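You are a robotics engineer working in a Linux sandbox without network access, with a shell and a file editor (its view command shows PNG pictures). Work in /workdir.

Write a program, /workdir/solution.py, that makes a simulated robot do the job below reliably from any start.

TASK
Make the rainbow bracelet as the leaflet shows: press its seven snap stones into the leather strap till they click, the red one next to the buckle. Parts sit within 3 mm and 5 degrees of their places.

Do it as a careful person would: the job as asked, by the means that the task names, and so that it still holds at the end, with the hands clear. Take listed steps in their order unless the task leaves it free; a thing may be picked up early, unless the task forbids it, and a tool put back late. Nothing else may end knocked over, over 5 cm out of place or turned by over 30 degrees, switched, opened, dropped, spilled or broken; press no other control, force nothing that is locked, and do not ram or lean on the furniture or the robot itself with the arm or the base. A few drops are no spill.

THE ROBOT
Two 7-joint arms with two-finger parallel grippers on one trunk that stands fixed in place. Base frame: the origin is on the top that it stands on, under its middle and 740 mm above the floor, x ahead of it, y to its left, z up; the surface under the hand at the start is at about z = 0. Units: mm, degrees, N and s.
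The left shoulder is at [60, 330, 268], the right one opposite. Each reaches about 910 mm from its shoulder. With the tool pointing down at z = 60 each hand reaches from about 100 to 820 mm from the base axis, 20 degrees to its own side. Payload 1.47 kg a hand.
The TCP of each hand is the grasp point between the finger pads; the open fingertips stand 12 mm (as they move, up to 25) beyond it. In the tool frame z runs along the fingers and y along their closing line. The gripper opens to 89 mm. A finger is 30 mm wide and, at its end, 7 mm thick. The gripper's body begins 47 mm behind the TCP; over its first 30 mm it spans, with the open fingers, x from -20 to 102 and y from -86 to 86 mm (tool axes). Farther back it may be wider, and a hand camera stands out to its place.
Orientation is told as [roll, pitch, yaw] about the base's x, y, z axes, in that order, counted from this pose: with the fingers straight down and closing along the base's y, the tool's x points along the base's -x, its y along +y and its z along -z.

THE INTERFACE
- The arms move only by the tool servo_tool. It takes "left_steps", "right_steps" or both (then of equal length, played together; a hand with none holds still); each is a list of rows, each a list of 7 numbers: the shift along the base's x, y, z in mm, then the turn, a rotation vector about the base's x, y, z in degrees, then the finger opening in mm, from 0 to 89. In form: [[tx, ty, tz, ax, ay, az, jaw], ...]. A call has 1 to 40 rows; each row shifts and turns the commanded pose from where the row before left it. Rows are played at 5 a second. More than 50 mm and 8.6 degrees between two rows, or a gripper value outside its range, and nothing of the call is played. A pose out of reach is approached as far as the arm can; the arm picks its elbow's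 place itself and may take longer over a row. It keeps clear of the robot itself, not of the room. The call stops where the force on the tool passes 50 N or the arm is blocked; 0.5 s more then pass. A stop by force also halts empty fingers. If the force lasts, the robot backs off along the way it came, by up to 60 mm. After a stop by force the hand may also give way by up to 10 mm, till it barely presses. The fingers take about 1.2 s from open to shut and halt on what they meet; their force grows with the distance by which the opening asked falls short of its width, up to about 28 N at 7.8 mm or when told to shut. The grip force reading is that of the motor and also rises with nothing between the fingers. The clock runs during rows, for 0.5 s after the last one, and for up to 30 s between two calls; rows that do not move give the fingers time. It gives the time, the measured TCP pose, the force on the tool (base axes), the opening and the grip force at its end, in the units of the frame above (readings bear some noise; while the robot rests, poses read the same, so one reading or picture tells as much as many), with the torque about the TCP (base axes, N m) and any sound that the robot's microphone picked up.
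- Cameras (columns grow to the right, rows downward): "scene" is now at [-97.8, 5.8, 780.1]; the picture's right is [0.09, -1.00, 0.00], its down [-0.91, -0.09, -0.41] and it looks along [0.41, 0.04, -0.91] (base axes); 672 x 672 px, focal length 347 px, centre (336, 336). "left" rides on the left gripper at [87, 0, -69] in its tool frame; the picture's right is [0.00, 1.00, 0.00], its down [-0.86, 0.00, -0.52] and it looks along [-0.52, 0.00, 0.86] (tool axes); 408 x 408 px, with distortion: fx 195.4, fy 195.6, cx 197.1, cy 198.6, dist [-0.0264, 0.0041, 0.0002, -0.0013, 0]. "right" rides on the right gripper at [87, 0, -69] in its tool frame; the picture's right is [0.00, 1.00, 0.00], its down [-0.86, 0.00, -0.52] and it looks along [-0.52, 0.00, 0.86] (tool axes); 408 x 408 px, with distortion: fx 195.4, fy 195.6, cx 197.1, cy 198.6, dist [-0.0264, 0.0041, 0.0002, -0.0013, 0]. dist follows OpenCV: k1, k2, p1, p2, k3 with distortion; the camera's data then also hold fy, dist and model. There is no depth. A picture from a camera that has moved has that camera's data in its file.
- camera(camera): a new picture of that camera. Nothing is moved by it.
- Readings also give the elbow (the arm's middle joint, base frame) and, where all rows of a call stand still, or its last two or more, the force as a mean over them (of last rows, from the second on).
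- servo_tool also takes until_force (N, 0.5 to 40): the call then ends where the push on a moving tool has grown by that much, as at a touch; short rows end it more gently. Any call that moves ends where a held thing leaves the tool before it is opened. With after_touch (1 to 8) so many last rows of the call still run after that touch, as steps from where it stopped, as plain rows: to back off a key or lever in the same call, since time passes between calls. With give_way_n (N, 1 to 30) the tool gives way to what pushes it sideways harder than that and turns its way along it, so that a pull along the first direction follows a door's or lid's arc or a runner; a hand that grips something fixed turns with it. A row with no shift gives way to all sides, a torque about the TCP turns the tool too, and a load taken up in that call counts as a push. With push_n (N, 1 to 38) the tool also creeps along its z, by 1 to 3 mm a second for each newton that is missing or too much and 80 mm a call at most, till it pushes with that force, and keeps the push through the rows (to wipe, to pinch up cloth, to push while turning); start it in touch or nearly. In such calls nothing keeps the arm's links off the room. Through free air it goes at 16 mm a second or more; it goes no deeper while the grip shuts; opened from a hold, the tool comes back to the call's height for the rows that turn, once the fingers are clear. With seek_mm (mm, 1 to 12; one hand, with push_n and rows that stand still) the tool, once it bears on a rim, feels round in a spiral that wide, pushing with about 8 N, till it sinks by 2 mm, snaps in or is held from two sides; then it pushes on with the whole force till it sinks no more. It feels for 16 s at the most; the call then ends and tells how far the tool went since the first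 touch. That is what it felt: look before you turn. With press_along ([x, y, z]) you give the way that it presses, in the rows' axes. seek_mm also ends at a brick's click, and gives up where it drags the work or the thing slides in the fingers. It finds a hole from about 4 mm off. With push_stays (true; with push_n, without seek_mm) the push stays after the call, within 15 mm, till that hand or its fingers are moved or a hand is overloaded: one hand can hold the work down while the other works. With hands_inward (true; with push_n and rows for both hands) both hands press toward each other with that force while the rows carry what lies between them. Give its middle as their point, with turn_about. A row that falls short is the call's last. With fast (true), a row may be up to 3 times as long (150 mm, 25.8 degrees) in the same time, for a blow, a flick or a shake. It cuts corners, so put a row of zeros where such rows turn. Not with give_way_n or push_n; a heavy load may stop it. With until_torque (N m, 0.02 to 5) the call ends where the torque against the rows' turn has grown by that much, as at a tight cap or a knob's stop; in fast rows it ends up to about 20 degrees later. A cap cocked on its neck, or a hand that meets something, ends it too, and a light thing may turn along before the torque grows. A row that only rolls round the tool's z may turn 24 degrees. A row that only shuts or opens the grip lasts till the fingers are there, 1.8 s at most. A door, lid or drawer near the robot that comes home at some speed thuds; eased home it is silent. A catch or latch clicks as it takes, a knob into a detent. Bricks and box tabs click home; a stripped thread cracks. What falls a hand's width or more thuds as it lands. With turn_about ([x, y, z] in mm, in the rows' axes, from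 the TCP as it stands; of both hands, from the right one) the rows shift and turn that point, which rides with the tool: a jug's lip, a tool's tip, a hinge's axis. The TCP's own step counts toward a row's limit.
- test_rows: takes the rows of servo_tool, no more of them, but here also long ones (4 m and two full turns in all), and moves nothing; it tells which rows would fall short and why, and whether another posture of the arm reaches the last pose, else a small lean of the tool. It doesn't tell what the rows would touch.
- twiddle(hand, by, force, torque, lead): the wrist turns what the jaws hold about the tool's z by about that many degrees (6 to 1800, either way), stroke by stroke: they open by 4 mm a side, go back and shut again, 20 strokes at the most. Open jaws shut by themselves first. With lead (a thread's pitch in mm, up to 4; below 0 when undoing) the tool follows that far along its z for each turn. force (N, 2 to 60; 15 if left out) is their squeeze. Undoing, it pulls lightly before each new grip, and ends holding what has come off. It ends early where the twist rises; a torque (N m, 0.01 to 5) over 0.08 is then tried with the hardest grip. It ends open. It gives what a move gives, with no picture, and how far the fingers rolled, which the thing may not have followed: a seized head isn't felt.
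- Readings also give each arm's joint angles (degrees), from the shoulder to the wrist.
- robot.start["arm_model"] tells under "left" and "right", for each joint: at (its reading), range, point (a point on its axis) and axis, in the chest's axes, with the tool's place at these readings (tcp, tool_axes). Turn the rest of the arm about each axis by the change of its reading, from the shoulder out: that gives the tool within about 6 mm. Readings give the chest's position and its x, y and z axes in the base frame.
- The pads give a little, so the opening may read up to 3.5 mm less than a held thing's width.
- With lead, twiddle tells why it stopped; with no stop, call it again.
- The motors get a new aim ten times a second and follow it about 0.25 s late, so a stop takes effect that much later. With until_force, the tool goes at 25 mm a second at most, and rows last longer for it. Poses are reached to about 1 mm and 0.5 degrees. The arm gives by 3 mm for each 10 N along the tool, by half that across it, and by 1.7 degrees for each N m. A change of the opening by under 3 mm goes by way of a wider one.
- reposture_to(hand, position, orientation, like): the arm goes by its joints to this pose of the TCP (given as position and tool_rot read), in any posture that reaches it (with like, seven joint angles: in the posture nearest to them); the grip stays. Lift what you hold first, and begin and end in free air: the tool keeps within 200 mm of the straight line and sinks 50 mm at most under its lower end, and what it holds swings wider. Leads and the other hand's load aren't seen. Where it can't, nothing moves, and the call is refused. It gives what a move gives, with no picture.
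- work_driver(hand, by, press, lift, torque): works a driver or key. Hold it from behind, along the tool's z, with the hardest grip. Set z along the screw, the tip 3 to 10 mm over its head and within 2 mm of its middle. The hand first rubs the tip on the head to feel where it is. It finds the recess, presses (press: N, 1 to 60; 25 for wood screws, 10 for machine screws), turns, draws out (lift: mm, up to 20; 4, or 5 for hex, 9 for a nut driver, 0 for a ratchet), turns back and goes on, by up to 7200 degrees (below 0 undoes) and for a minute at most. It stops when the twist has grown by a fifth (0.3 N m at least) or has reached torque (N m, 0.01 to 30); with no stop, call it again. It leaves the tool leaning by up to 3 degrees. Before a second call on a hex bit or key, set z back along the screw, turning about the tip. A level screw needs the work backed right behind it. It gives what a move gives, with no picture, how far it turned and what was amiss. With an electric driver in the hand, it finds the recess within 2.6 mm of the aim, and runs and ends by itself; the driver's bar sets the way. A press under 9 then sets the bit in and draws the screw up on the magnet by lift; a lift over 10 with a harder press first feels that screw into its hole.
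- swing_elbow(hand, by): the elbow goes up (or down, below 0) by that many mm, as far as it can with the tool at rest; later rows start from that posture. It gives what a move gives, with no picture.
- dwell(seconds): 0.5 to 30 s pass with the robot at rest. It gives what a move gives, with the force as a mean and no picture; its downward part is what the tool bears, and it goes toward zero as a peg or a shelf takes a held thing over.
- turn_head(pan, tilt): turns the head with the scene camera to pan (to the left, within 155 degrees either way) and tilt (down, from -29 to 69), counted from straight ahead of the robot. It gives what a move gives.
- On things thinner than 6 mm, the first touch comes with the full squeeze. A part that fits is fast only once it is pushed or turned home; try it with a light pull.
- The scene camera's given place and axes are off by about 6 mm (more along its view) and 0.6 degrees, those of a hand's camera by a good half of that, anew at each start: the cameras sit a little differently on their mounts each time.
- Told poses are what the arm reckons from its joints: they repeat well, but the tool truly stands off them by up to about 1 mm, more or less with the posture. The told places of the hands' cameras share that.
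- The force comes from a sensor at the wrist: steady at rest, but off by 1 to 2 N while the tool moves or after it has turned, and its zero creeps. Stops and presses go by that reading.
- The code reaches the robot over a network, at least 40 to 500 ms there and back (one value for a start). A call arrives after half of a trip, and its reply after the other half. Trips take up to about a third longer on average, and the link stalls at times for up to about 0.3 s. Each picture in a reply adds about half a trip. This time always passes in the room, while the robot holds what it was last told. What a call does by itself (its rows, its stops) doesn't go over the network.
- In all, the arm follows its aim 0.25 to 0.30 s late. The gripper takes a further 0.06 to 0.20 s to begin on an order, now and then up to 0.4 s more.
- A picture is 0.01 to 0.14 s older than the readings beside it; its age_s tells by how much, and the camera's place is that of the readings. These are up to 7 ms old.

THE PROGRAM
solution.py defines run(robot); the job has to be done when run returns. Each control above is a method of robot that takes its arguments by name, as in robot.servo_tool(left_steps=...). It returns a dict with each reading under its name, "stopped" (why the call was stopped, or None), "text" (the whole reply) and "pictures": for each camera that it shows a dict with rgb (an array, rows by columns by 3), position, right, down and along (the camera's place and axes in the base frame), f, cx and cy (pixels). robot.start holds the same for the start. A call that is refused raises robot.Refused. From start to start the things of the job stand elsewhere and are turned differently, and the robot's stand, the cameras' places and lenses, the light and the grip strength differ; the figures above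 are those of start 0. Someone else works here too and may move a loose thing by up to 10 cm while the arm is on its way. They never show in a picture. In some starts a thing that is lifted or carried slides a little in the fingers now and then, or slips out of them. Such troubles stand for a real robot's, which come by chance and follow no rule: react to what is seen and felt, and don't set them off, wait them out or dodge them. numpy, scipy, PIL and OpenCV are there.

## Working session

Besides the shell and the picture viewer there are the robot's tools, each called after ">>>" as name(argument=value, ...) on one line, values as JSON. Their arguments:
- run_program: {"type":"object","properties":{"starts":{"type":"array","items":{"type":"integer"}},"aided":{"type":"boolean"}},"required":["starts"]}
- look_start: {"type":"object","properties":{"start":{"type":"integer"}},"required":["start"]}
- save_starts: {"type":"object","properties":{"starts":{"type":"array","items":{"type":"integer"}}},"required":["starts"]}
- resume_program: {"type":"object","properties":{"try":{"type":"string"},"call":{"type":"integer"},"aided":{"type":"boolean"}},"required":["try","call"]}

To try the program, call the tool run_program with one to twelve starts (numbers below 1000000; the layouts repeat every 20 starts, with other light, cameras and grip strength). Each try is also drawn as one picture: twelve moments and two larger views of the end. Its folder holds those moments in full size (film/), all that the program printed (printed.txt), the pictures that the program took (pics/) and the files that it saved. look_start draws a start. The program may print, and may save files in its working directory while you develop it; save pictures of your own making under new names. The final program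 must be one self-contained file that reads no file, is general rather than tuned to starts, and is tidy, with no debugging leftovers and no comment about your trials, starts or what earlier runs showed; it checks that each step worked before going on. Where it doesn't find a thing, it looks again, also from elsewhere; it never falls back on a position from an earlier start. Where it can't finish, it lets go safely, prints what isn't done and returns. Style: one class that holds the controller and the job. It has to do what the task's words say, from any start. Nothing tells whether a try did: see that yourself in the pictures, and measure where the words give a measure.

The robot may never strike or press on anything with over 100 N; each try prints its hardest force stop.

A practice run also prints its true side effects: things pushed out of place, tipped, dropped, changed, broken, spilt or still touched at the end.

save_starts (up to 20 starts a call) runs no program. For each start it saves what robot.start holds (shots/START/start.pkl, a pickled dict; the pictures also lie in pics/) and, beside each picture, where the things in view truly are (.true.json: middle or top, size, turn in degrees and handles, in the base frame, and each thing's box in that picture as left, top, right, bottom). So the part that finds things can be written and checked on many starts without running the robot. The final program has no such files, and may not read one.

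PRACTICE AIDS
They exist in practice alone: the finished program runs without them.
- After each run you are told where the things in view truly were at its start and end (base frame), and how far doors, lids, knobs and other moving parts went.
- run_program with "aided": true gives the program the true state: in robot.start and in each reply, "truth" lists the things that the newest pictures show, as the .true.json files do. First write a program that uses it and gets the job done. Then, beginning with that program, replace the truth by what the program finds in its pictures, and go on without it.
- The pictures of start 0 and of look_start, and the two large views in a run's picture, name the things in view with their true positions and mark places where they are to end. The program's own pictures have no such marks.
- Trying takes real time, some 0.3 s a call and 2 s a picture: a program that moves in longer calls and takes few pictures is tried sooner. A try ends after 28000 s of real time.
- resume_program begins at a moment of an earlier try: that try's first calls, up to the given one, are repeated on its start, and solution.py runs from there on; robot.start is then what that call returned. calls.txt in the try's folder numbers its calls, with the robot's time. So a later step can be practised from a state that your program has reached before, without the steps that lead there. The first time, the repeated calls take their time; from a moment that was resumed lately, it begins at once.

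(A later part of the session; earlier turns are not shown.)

>>> run_program(starts=[60,61,62,63,64,65,66,67,68,69])

```text
start 60: the program ran to its end; ended at 379 s after 240 calls; force stops 0; side effects: none; picture: runs/019_start60/film.png
truly, at the start (base frame, mm): red snap stone middle [291.0, -59.0, 8.0], turned -24.0 degrees; orange snap stone middle [391.0, 86.0, 8.0], turned 98.0 degrees; yellow snap stone middle [243.0, 92.0, 8.0], turned 73.0 degrees; green snap stone middle [259.0, 319.0, 8.0], turned -37.0 degrees; teal snap stone middle [345.0, -10.0, 12.0], turned -90.0 degrees; blue snap stone middle [323.0, 226.0, 9.0], turned 145.0 degrees; purple snap stone middle [226.0, 38.0, 8.0], turned 127.0 degrees; leaflet middle [519.0, 90.0, 133.0], turned -90.0 degrees; white snap stone middle [345.0, 140.0, 12.0], turned -90.0 degrees; pink snap stone middle [295.0, 140.0, 12.0], turned -90.0 degrees; snap display pad middle [320.0, 90.0, 4.0], turned -90.0 degrees; black snap stone middle [345.0, 40.0, 12.0], turned -90.0 degrees; letter l punch middle [343.0, -318.0, 16.0], turned 90.0 degrees; letter k punch middle [287.0, -318.0, 16.0], turned -90.0 degrees; star punch middle [343.0, -369.0, 16.0], turned -96.0 degrees; letter v punch middle [287.0, -369.0, 16.0], turned 90.0 degrees
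truly, at the end (base frame, mm): red snap stone middle [175.0, 165.0, 26.0], turned -24.0 degrees; orange snap stone middle [175.0, 140.0, 26.0], turned -172.0 degrees; yellow snap stone middle [175.0, 115.0, 26.0], turned 74.0 degrees; green snap stone middle [175.0, 90.0, 26.0], turned -98.0 degrees; teal snap stone middle [175.0, 65.0, 26.0], turned -90.0 degrees; blue snap stone middle [175.0, 40.0, 26.0], turned 139.0 degrees; purple snap stone middle [175.0, 15.0, 26.0], turned 37.0 degrees; heart punch middle [287.0, -420.0, 16.0], turned -86.0 degrees; letter v punch middle [287.0, -369.0, 16.0], turned 90.0 degrees; letter t punch middle [343.0, -420.0, 16.0], turned 0.0 degrees; star punch middle [343.0, -369.0, 16.0], turned -96.0 degrees; letter u punch middle [287.0, -471.0, 16.0], turned 0.0 degrees; letter y punch middle [343.0, -471.0, 16.0], turned 93.0 degrees; letter k punch middle [287.0, -318.0, 16.0], turned -90.0 degrees; type tray middle [315.0, -420.0, 6.0], turned -90.0 degrees; letter l punch middle [343.0, -318.0, 16.0], turned 90.0 degrees
All seven stones are snapped in.

start 61: the program ran to its end; ended at 332 s after 317 calls; force stops 0; side effects: none; picture: runs/019_start61/film.png
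truly, at the start (base frame, mm): red snap stone middle [255.0, 14.0, 8.0], turned 118.0 degrees; orange snap stone middle [345.0, 140.0, 12.0], turned -90.0 degrees; yellow snap stone middle [259.0, 142.0, 8.0], turned -112.0 degrees; green snap stone middle [274.0, 322.0, 8.0], turned 130.0 degrees; teal snap stone middle [366.0, -59.0, 8.0], turned -96.0 degrees; blue snap stone middle [234.0, 212.0, 8.0], turned 146.0 degrees; purple snap stone middle [233.0, 70.0, 8.0], turned -51.0 degrees; leaflet middle [517.0, 134.0, 133.0], turned -90.0 degrees; letter l punch middle [343.0, -268.0, 16.0], turned 90.0 degrees; white snap stone middle [345.0, 190.0, 12.0], turned -90.0 degrees; black snap stone middle [345.0, 90.0, 12.0], turned -90.0 degrees; letter k punch middle [287.0, -268.0, 16.0], turned -90.0 degrees; pink snap stone middle [295.0, 190.0, 12.0], turned -90.0 degrees; star punch middle [343.0, -319.0, 16.0], turned -96.0 degrees; letter v punch middle [287.0, -319.0, 16.0], turned 90.0 degrees; snap display pad middle [320.0, 140.0, 4.0], turned -90.0 degrees
truly, at the end (base frame, mm): red snap stone middle [175.0, 215.0, 26.0], turned 73.0 degrees; orange snap stone middle [175.0, 190.0, 26.0], turned -90.0 degrees; yellow snap stone middle [175.0, 165.0, 26.0], turned -44.0 degrees; green snap stone middle [175.0, 140.0, 26.0], turned 29.0 degrees; teal snap stone middle [175.0, 115.0, 26.0], turned -98.0 degrees; blue snap stone middle [175.0, 90.0, 26.0], turned 56.0 degrees; purple snap stone middle [175.0, 65.0, 26.0], turned -142.0 degrees; letter u punch middle [287.0, -421.0, 16.0], turned 0.0 degrees; heart punch middle [287.0, -370.0, 16.0], turned -86.0 degrees; letter y punch middle [343.0, -421.0, 16.0], turned 93.0 degrees; letter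 t punch middle [343.0, -370.0, 16.0], turned 0.0 degrees; letter v punch middle [287.0, -319.0, 16.0], turned 90.0 degrees; star punch middle [343.0, -319.0, 16.0], turned -96.0 degrees; leaflet middle [519.0, -460.0, 133.0], turned -90.0 degrees; type tray middle [315.0, -370.0, 6.0], turned -90.0 degrees; letter k punch middle [287.0, -268.0, 16.0], turned -90.0 degrees
All seven stones are snapped in.

start 62: the program ran to its end; ended at 300 s after 247 calls; force stops 0; side effects: none; picture: runs/019_start62/film.png
truly, at the start (base frame, mm): red snap stone middle [338.0, -25.0, 8.0], turned 115.0 degrees; orange snap stone middle [498.0, 74.0, 8.0], turned -98.0 degrees; yellow snap stone middle [395.0, 90.0, 12.0], turned -90.0 degrees; green snap stone middle [409.0, 313.0, 8.0], turned 86.0 degrees; teal snap stone middle [470.0, -76.0, 8.0], turned 42.0 degrees; blue snap stone middle [324.0, 208.0, 8.0], turned -160.0 degrees; purple snap stone middle [322.0, 50.0, 8.0], turned 51.0 degrees; letter l punch middle [443.0, -318.0, 16.0], turned 90.0 degrees; letter k punch middle [387.0, -318.0, 16.0], turned -90.0 degrees; pink snap stone middle [395.0, 140.0, 12.0], turned -90.0 degrees; white snap stone middle [445.0, 140.0, 12.0], turned -90.0 degrees; star punch middle [443.0, -369.0, 16.0], turned -96.0 degrees; letter v punch middle [387.0, -369.0, 16.0], turned 90.0 degrees; black snap stone middle [445.0, 40.0, 12.0], turned -90.0 degrees; snap display pad middle [420.0, 90.0, 4.0], turned -90.0 degrees; leaflet middle [619.0, 90.0, 133.0], turned -90.0 degrees
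truly, at the end (base frame, mm): red snap stone middle [275.0, 165.0, 26.0], turned 113.0 degrees; orange snap stone middle [275.0, 140.0, 26.0], turned -173.0 degrees; yellow snap stone middle [275.0, 115.0, 26.0], turned -90.0 degrees; green snap stone middle [275.0, 90.0, 26.0], turned 63.0 degrees; teal snap stone middle [275.0, 65.0, 26.0], turned 42.0 degrees; blue snap stone middle [275.0, 40.0, 26.0], turned 98.0 degrees; purple snap stone middle [275.0, 15.0, 26.0], turned -40.0 degrees; heart punch middle [387.0, -420.0, 16.0], turned -86.0 degrees; letter v punch middle [387.0, -369.0, 16.0], turned 90.0 degrees; letter u punch middle [387.0, -471.0, 16.0], turned 0.0 degrees; letter k punch middle [387.0, -318.0, 16.0], turned -90.0 degrees; type holder middle [270.0, -510.0, 16.0], turned -90.0 degrees; letter t punch middle [443.0, -420.0, 16.0], turned 0.0 degrees; type tray middle [415.0, -420.0, 6.0], turned -90.0 degrees; star punch middle [443.0, -369.0, 16.0], turned -96.0 degrees; letter y punch middle [443.0, -471.0, 16.0], turned 93.0 degrees
All seven stones are snapped in.

start 63: the program ran to its end; ended at 389 s after 298 calls; force stops 0; side effects: none; picture: runs/019_start63/film.png
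truly, at the start (base frame, mm): red snap stone middle [195.0, -60.0, 12.0], turned -90.0 degrees; orange snap stone middle [293.0, -20.0, 8.0], turned 157.0 degrees; yellow snap stone middle [132.0, 99.0, 8.0], turned -141.0 degrees; green snap stone middle [264.0, 226.0, 8.0], turned 8.0 degrees; teal snap stone middle [245.0, -60.0, 12.0], turned -90.0 degrees; blue snap stone middle [126.0, 151.0, 8.0], turned -39.0 degrees; purple snap stone middle [140.0, -82.0, 8.0], turned 11.0 degrees; leaflet middle [421.0, 21.0, 133.0], turned -90.0 degrees; white snap stone middle [245.0, 90.0, 12.0], turned -90.0 degrees; pink snap stone middle [195.0, 90.0, 12.0], turned -90.0 degrees; snap display pad middle [220.0, 40.0, 4.0], turned -90.0 degrees; black snap stone middle [245.0, -10.0, 12.0], turned -90.0 degrees; letter l punch middle [243.0, -368.0, 16.0], turned 90.0 degrees; star punch middle [243.0, -419.0, 16.0], turned -96.0 degrees; letter k punch middle [187.0, -368.0, 16.0], turned -90.0 degrees; leaflet middle [419.0, -560.0, 133.0], turned -90.0 degrees
truly, at the end (base frame, mm): red snap stone middle [75.0, 115.0, 26.0], turned -90.0 degrees; orange snap stone middle [75.0, 90.0, 26.0], turned 75.0 degrees; yellow snap stone middle [75.0, 65.0, 26.0], turned -51.0 degrees; green snap stone middle [75.0, 40.0, 26.0], turned 38.0 degrees; teal snap stone middle [75.0, 15.0, 26.0], turned -75.0 degrees; blue snap stone middle [75.0, -10.0, 26.0], turned -107.0 degrees; purple snap stone middle [75.0, -35.0, 26.0], turned 102.0 degrees; leaflet middle [419.0, -560.0, 133.0], turned -90.0 degrees; star punch middle [243.0, -419.0, 16.0], turned -96.0 degrees; letter l punch middle [243.0, -368.0, 16.0], turned 90.0 degrees; letter t punch middle [243.0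, -470.0, 16.0], turned 0.0 degrees; letter v punch middle [187.0, -419.0, 16.0], turned 90.0 degrees; letter k punch middle [187.0, -368.0, 16.0], turned -90.0 degrees; heart punch middle [187.0, -470.0, 16.0], turned -86.0 degrees; letter y punch middle [243.0, -521.0, 16.0], turned 93.0 degrees; type tray middle [215.0, -470.0, 6.0], turned -90.0 degrees
All seven stones are snapped in.

start 64: the program ran to its end; ended at 311 s after 251 calls; force stops 0; side effects: none; picture: runs/019_start64/film.png
truly, at the start (base frame, mm): red snap stone middle [293.0, -78.0, 8.0], turned -3.0 degrees; orange snap stone middle [444.0, 65.0, 8.0], turned 9.0 degrees; yellow snap stone middle [345.0, 90.0, 12.0], turned -90.0 degrees; green snap stone middle [424.0, 248.0, 8.0], turned -88.0 degrees; teal snap stone middle [395.0, -10.0, 12.0], turned -90.0 degrees; blue snap stone middle [324.0, 289.0, 8.0], turned -111.0 degrees; purple snap stone middle [291.0, 39.0, 8.0], turned -144.0 degrees; leaflet middle [569.0, 90.0, 133.0], turned -90.0 degrees; white snap stone middle [395.0, 140.0, 12.0], turned -90.0 degrees; pink snap stone middle [345.0, 140.0, 12.0], turned -90.0 degrees; snap display pad middle [370.0, 90.0, 4.0], turned -90.0 degrees; black snap stone middle [395.0, 40.0, 12.0], turned -90.0 degrees; letter l punch middle [393.0, -318.0, 16.0], turned 90.0 degrees; letter k punch middle [337.0, -318.0, 16.0], turned -90.0 degrees; star punch middle [393.0, -369.0, 16.0], turned -96.0 degrees; letter v punch middle [337.0, -369.0, 16.0], turned 90.0 degrees
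truly, at the end (base frame, mm): red snap stone middle [225.0, 165.0, 26.0], turned -4.0 degrees; orange snap stone middle [225.0, 140.0, 26.0], turned -73.0 degrees; yellow snap stone middle [225.0, 115.0, 26.0], turned -105.0 degrees; green snap stone middle [225.0, 90.0, 26.0], turned -80.0 degrees; teal snap stone middle [225.0, 65.0, 26.0], turned -105.0 degrees; blue snap stone middle [225.0, 40.0, 26.0], turned -125.0 degrees; purple snap stone middle [225.0, 15.0, 26.0], turned 126.0 degrees; heart punch middle [337.0, -420.0, 16.0], turned -86.0 degrees; letter v punch middle [337.0, -369.0, 16.0], turned 90.0 degrees; letter u punch middle [337.0, -471.0, 16.0], turned 0.0 degrees; letter k punch middle [337.0, -318.0, 16.0], turned -90.0 degrees; letter t punch middle [393.0, -420.0, 16.0], turned 0.0 degrees; star punch middle [393.0, -369.0, 16.0], turned -96.0 degrees; type tray middle [365.0, -420.0, 6.0], turned -90.0 degrees; letter y punch middle [393.0, -471.0, 16.0], turned 93.0 degrees; letter l punch middle [393.0, -318.0, 16.0], turned 90.0 degrees
All seven stones are snapped in.

start 65: the program ran to its end; ended at 459 s after 283 calls; force stops 0; side effects: none; picture: runs/019_start65/film.png
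truly, at the start (base frame, mm): red snap stone middle [345.0, -60.0, 12.0], turned -90.0 degrees; orange snap stone middle [434.0, 37.0, 8.0], turned -87.0 degrees; yellow snap stone middle [345.0, 40.0, 12.0], turned -90.0 degrees; green snap stone middle [378.0, 220.0, 8.0], turned 89.0 degrees; teal snap stone middle [425.0, -133.0, 8.0], turned -5.0 degrees; blue snap stone middle [337.0, 202.0, 8.0], turned 158.0 degrees; purple snap stone middle [279.0, -40.0, 8.0], turned -51.0 degrees; letter l punch middle [393.0, -368.0, 16.0], turned 90.0 degrees; letter k punch middle [337.0, -368.0, 16.0], turned -90.0 degrees; star punch middle [393.0, -419.0, 16.0], turned -96.0 degrees; letter v punch middle [337.0, -419.0, 16.0], turned 90.0 degrees; pink snap stone middle [345.0, 90.0, 12.0], turned -90.0 degrees; white snap stone middle [395.0, 90.0, 12.0], turned -90.0 degrees; letter t punch middle [393.0, -470.0, 16.0], turned 0.0 degrees; snap display pad middle [370.0, 40.0, 4.0], turned -90.0 degrees; black snap stone middle [395.0, -10.0, 12.0], turned -90.0 degrees
truly, at the end (base frame, mm): red snap stone middle [225.0, 115.0, 26.0], turned -89.0 degrees; orange snap stone middle [225.0, 90.0, 26.0], turned -168.0 degrees; yellow snap stone middle [225.0, 65.0, 26.0], turned -83.0 degrees; green snap stone middle [225.0, 40.0, 26.0], turned -1.0 degrees; teal snap stone middle [225.0, 15.0, 26.0], turned -5.0 degrees; blue snap stone middle [225.0, -10.0, 26.0], turned 159.0 degrees; purple snap stone middle [225.0, -35.0, 26.0], turned 50.0 degrees; letter v punch middle [337.0, -419.0, 16.0], turned 90.0 degrees; letter k punch middle [337.0, -368.0, 16.0], turned -90.0 degrees; heart punch middle [337.0, -470.0, 16.0], turned -86.0 degrees; star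 punch middle [393.0, -419.0, 16.0], turned -96.0 degrees; letter l punch middle [393.0, -368.0, 16.0], turned 90.0 degrees; letter t punch middle [393.0, -470.0, 16.0], turned 0.0 degrees; letter u punch middle [337.0, -521.0, 16.0], turned 0.0 degrees; type tray middle [365.0, -470.0, 6.0], turned -90.0 degrees; letter y punch middle [393.0, -521.0, 16.0], turned 93.0 degrees
Moving the purple stone: the arm stays short of its goal
All seven stones are snapped in.

start 66: the program ran to its end; ended at 378 s after 240 calls; force stops 0; side effects: none; picture: runs/019_start66/film.png
truly, at the start (base frame, mm): red snap stone middle [249.0, -96.0, 8.0], turned -97.0 degrees; orange snap stone middle [393.0, 70.0, 8.0], turned -93.0 degrees; yellow snap stone middle [295.0, 40.0, 12.0], turned -90.0 degrees; green snap stone middle [319.0, 291.0, 8.0], turned 139.0 degrees; teal snap stone middle [297.0, -114.0, 8.0], turned -140.0 degrees; blue snap stone middle [291.0, 208.0, 8.0], turned 51.0 degrees; purple snap stone middle [295.0, -10.0, 12.0], turned -90.0 degrees; leaflet middle [519.0, 40.0, 133.0], turned -90.0 degrees; white snap stone middle [345.0, 90.0, 12.0], turned -90.0 degrees; pink snap stone middle [295.0, 90.0, 12.0], turned -90.0 degrees; snap display pad middle [320.0, 40.0, 4.0], turned -90.0 degrees; black snap stone middle [345.0, -10.0, 12.0], turned -90.0 degrees; letter l punch middle [343.0, -368.0, 16.0], turned 90.0 degrees; letter k punch middle [287.0, -368.0, 16.0], turned -90.0 degrees; star punch middle [343.0, -419.0, 16.0], turned -96.0 degrees; letter v punch middle [287.0, -419.0, 16.0], turned 90.0 degrees
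truly, at the end (base frame, mm): red snap stone middle [175.0, 115.0, 26.0], turned -97.0 degrees; orange snap stone middle [175.0, 90.0, 26.0], turned -176.0 degrees; yellow snap stone middle [175.0, 65.0, 26.0], turned -91.0 degrees; green snap stone middle [175.0, 40.0, 26.0], turned 123.0 degrees; teal snap stone middle [175.0, 15.0, 26.0], turned -140.0 degrees; blue snap stone middle [175.0, -10.0, 26.0], turned 51.0 degrees; purple snap stone middle [175.0, -35.0, 26.0], turned -14.0 degrees; letter v punch middle [287.0, -419.0, 16.0], turned 90.0 degrees; letter k punch middle [287.0, -368.0, 16.0], turned -90.0 degrees; star punch middle [343.0, -419.0, 16.0], turned -96.0 degrees; letter l punch middle [343.0, -368.0, 16.0], turned 90.0 degrees; heart punch middle [287.0, -470.0, 16.0], turned -86.0 degrees; letter t punch middle [343.0, -470.0, 16.0], turned 0.0 degrees; type tray middle [315.0, -470.0, 6.0], turned -90.0 degrees; letter u punch middle [287.0, -521.0, 16.0], turned 0.0 degrees; letter y punch middle [343.0, -521.0, 16.0], turned 93.0 degrees
All seven stones are snapped in.

start 67: the program ran to its end; ended at 321 s after 295 calls; force stops 0; side effects: none; picture: runs/019_start67/film.png
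truly, at the start (base frame, mm): red snap stone middle [107.0, -180.0, 8.0], turned 169.0 degrees; orange snap stone middle [333.0, 28.0, 9.0], turned 36.0 degrees; yellow snap stone middle [251.0, 40.0, 12.0], turned -88.0 degrees; green snap stone middle [212.0, 219.0, 8.0], turned 151.0 degrees; teal snap stone middle [253.0, -142.0, 8.0], turned -130.0 degrees; blue snap stone middle [249.0, 176.0, 9.0], turned 25.0 degrees; purple snap stone middle [189.0, 27.0, 8.0], turned -62.0 degrees; leaflet middle [471.0, 76.0, 133.0], turned -92.0 degrees; leaflet middle [469.0, -560.0, 133.0], turned -90.0 degrees; white snap stone middle [299.0, 92.0, 12.0], turned -88.0 degrees; black snap stone middle [303.0, -8.0, 12.0], turned -88.0 degrees; letter l punch middle [293.0, -368.0, 16.0], turned 90.0 degrees; star punch middle [293.0, -419.0, 16.0], turned -96.0 degrees; snap display pad middle [276.0, 41.0, 4.0], turned -88.0 degrees; letter t punch middle [293.0, -470.0, 16.0], turned 0.0 degrees; pink snap stone middle [249.0, 90.0, 12.0], turned -88.0 degrees
truly, at the end (base frame, mm): red snap stone middle [125.0, 115.0, 26.0], turned -175.0 degrees; orange snap stone middle [125.0, 90.0, 26.0], turned -41.0 degrees; yellow snap stone middle [125.0, 65.0, 26.0], turned -88.0 degrees; green snap stone middle [125.0, 40.0, 26.0], turned -104.0 degrees; teal snap stone middle [125.0, 15.0, 26.0], turned -112.0 degrees; blue snap stone middle [125.0, -10.0, 26.0], turned 23.0 degrees; purple snap stone middle [125.0, -35.0, 26.0], turned 29.0 degrees; star punch middle [293.0, -419.0, 16.0], turned -96.0 degrees; letter l punch middle [293.0, -368.0, 16.0], turned 90.0 degrees; letter v punch middle [237.0, -419.0, 16.0], turned 90.0 degrees; letter k punch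 middle [237.0, -368.0, 16.0], turned -90.0 degrees; letter t punch middle [293.0, -470.0, 16.0], turned 0.0 degrees; heart punch middle [237.0, -470.0, 16.0], turned -86.0 degrees; leaflet middle [469.0, -560.0, 133.0], turned -90.0 degrees; type tray middle [265.0, -470.0, 6.0], turned -90.0 degrees; letter y punch middle [293.0, -521.0, 16.0], turned 93.0 degrees
All seven stones are snapped in.

start 68: the program ran to its end; ended at 328 s after 250 calls; force stops 0; side effects: none; picture: runs/019_start68/film.png
truly, at the start (base frame, mm): red snap stone middle [241.0, -138.0, 8.0], turned -81.0 degrees; orange snap stone middle [434.0, 49.0, 8.0], turned -169.0 degrees; yellow snap stone middle [290.0, 81.0, 8.0], turned -98.0 degrees; green snap stone middle [366.0, 259.0, 8.0], turned 109.0 degrees; teal snap stone middle [301.0, -190.0, 8.0], turned -72.0 degrees; blue snap stone middle [301.0, 219.0, 8.0], turned 86.0 degrees; purple snap stone middle [275.0, -33.0, 8.0], turned 22.0 degrees; letter l punch middle [393.0, -368.0, 16.0], turned 90.0 degrees; star punch middle [393.0, -419.0, 16.0], turned -96.0 degrees; letter k punch middle [337.0, -368.0, 16.0], turned -90.0 degrees; letter v punch middle [337.0, -419.0, 16.0], turned 90.0 degrees; letter t punch middle [393.0, -470.0, 16.0], turned 0.0 degrees; heart punch middle [337.0, -470.0, 16.0], turned -86.0 degrees; type tray middle [365.0, -470.0, 6.0], turned -90.0 degrees; leaflet middle [569.0, -560.0, 133.0], turned -90.0 degrees; letter y punch middle [393.0, -521.0, 16.0], turned 93.0 degrees
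truly, at the end (base frame, mm): red snap stone middle [225.0, 115.0, 26.0], turned -81.0 degrees; orange snap stone middle [225.0, 90.0, 26.0], turned 101.0 degrees; yellow snap stone middle [225.0, 65.0, 26.0], turned 172.0 degrees; green snap stone middle [225.0, 40.0, 26.0], turned 109.0 degrees; teal snap stone middle [225.0, 15.0, 26.0], turned 71.0 degrees; blue snap stone middle [225.0, -10.0, 26.0], turned 63.0 degrees; purple snap stone middle [225.0, -35.0, 26.0], turned -68.0 degrees; letter v punch middle [337.0, -419.0, 16.0], turned 90.0 degrees; letter k punch middle [337.0, -368.0, 16.0], turned -90.0 degrees; heart punch middle [337.0, -470.0, 16.0], turned -86.0 degrees; star punch middle [393.0, -419.0, 16.0], turned -96.0 degrees; letter l punch middle [393.0, -368.0, 16.0], turned 90.0 degrees; letter t punch middle [393.0, -470.0, 16.0], turned 0.0 degrees; letter u punch middle [337.0, -521.0, 16.0], turned 0.0 degrees; type tray middle [365.0, -470.0, 6.0], turned -90.0 degrees; letter y punch middle [393.0, -521.0, 16.0], turned 93.0 degrees
All seven stones are snapped in.

start 69: the program ran to its end; ended at 480 s after 526 calls; force stops 0; side effects: none; picture: runs/019_start69/film.png
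truly, at the start (base frame, mm): red snap stone middle [206.0, -54.0, 8.0], turned -113.0 degrees; orange snap stone middle [395.0, 171.0, 8.0], turned -169.0 degrees; yellow snap stone middle [115.0, 128.0, 8.0], turned -134.0 degrees; green snap stone middle [287.0, 402.0, 8.0], turned -74.0 degrees; teal snap stone middle [332.0, 4.0, 9.0], turned -107.0 degrees; purple snap stone middle [295.0, 90.0, 12.0], turned -90.0 degrees; leaflet middle [520.0, 118.0, 133.0], turned -91.0 degrees; black snap stone middle [345.0, 90.0, 12.0], turned -90.0 degrees; white snap stone middle [345.0, 190.0, 12.0], turned -90.0 degrees; pink snap stone middle [295.0, 190.0, 12.0], turned -90.0 degrees; snap display pad middle [320.0, 140.0, 4.0], turned -90.0 degrees; letter l punch middle [343.0, -268.0, 16.0], turned 90.0 degrees; letter k punch middle [287.0, -268.0, 16.0], turned -90.0 degrees; star punch middle [343.0, -319.0, 16.0], turned -96.0 degrees
truly, at the end (base frame, mm): red snap stone middle [175.0, 215.0, 26.0], turned -106.0 degrees; orange snap stone middle [175.0, 190.0, 26.0], turned -87.0 degrees; yellow snap stone middle [175.0, 165.0, 26.0], turned -156.0 degrees; green snap stone middle [175.0, 140.0, 26.0], turned -121.0 degrees; teal snap stone middle [175.0, 115.0, 26.0], turned 81.0 degrees; blue snap stone middle [175.0, 90.0, 26.0], turned -84.0 degrees; purple snap stone middle [175.0, 65.0, 26.0], turned -22.0 degrees; letter u punch middle [287.0, -421.0, 16.0], turned 0.0 degrees; heart punch middle [287.0, -370.0, 16.0], turned -86.0 degrees; letter y punch middle [343.0, -421.0, 16.0], turned 93.0 degrees; letter t punch middle [343.0, -370.0, 16.0], turned 0.0 degrees; letter v punch middle [287.0, -319.0, 16.0], turned 90.0 degrees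; star punch middle [343.0, -319.0, 16.0], turned -96.0 degrees; leaflet middle [519.0, -460.0, 133.0], turned -90.0 degrees; type tray middle [315.0, -370.0, 6.0], turned -90.0 degrees; letter k punch middle [287.0, -268.0, 16.0], turned -90.0 degrees
Moving the yellow stone: the fingers didn't close on its rim
Moving the yellow stone: the arm stays short of its goal
All seven stones are snapped in.
```

View /workdir/runs/019_start69/film.png

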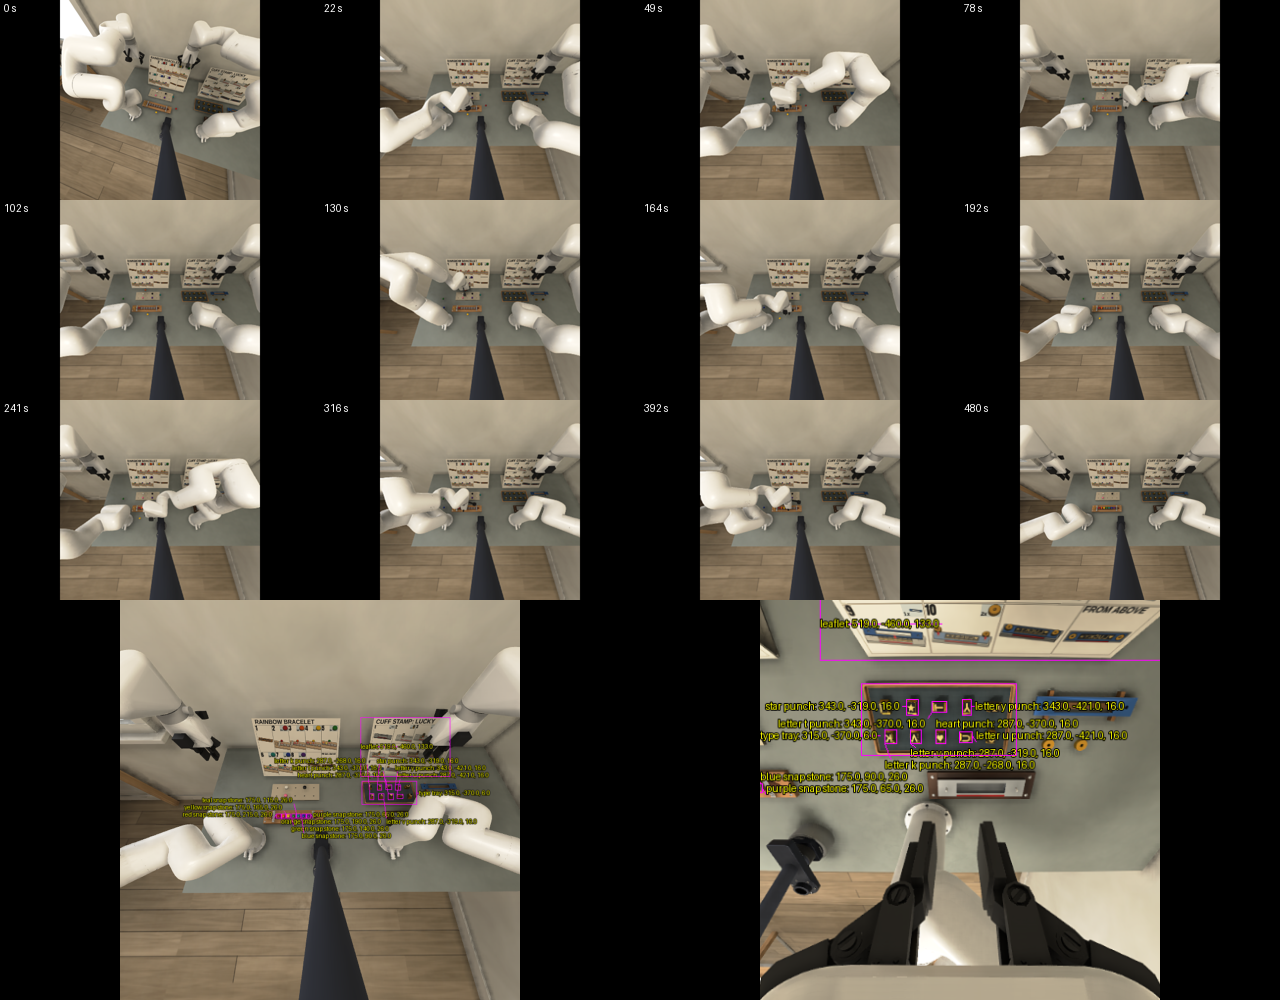

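```bash
cd /workdir && cp solution.py dev/final_019.py && ls runs/019_start69 runs/019_start65 && cut -c1-260 runs/019_start65/calls.txt | tail -75
```

```text
runs/019_start65:
calls.txt
film
film.png
pics
printed.txt
solution.py

runs/019_start69:
calls.txt
film
film.png
pics
printed.txt
solution.py
209 342.0 s servo_tool
210 343.6 s servo_tool
211 344.9 s servo_tool
212 346.1 s servo_tool
213 347.8 s servo_tool
214 349.7 s servo_tool
215 350.2 s test_rows
216 352.8 s servo_tool
217 354.9 s servo_tool
218 357.9 s servo_tool
219 360.1 s servo_tool
220 361.7 s servo_tool
221 363.5 s servo_tool
222 364.0 s camera
223 364.9 s test_rows
224 366.5 s servo_tool
225 368.0 s dwell
226 368.5 s camera
227 369.3 s test_rows
228 372.0 s servo_tool
229 373.5 s dwell
230 374.0 s camera
231 375.0 s test_rows
232 375.5 s test_rows
233 376.0 s test_rows
234 379.5 s servo_tool
235 381.0 s dwell
236 381.5 s camera
237 384.7 s servo_tool
238 386.6 s servo_tool
239 387.8 s servo_tool
240 389.1 s servo_tool
241 390.4 s servo_tool
242 391.6 s servo_tool
243 392.9 s servo_tool
244 394.8 s servo_tool
245 395.3 s test_rows
246 399.4 s servo_tool
247 399.9 s test_rows
248 403.1 s servo_tool
249 404.6 s dwell
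250 405.2 s camera
251 406.0 s test_rows
252 408.7 s servo_tool
253 410.3 s dwell
254 410.8 s camera
255 411.6 s test_rows
256 414.9 s servo_tool
257 416.4 s dwell
258 417.0 s camera
259 418.1 s test_rows
260 418.6 s test_rows
261 419.1 s test_rows
262 422.2 s servo_tool
263 423.7 s dwell
264 424.3 s camera
265 427.4 s servo_tool
266 429.1 s servo_tool
267 431.0 s servo_tool
268 432.8 s servo_tool
269 433.4 s test_rows
270 436.9 s servo_tool
271 438.9 s servo_tool
272 441.9 s servo_tool
273 443.9 s servo_tool
274 445.9 s servo_tool
275 447.7 s servo_tool
276 448.2 s camera
277 449.0 s camera
278 449.8 s test_rows
279 451.6 s servo_tool
280 453.1 s dwell
281 453.7 s camera
282 454.5 s test_rows
283 458.9 s servo_tool
```

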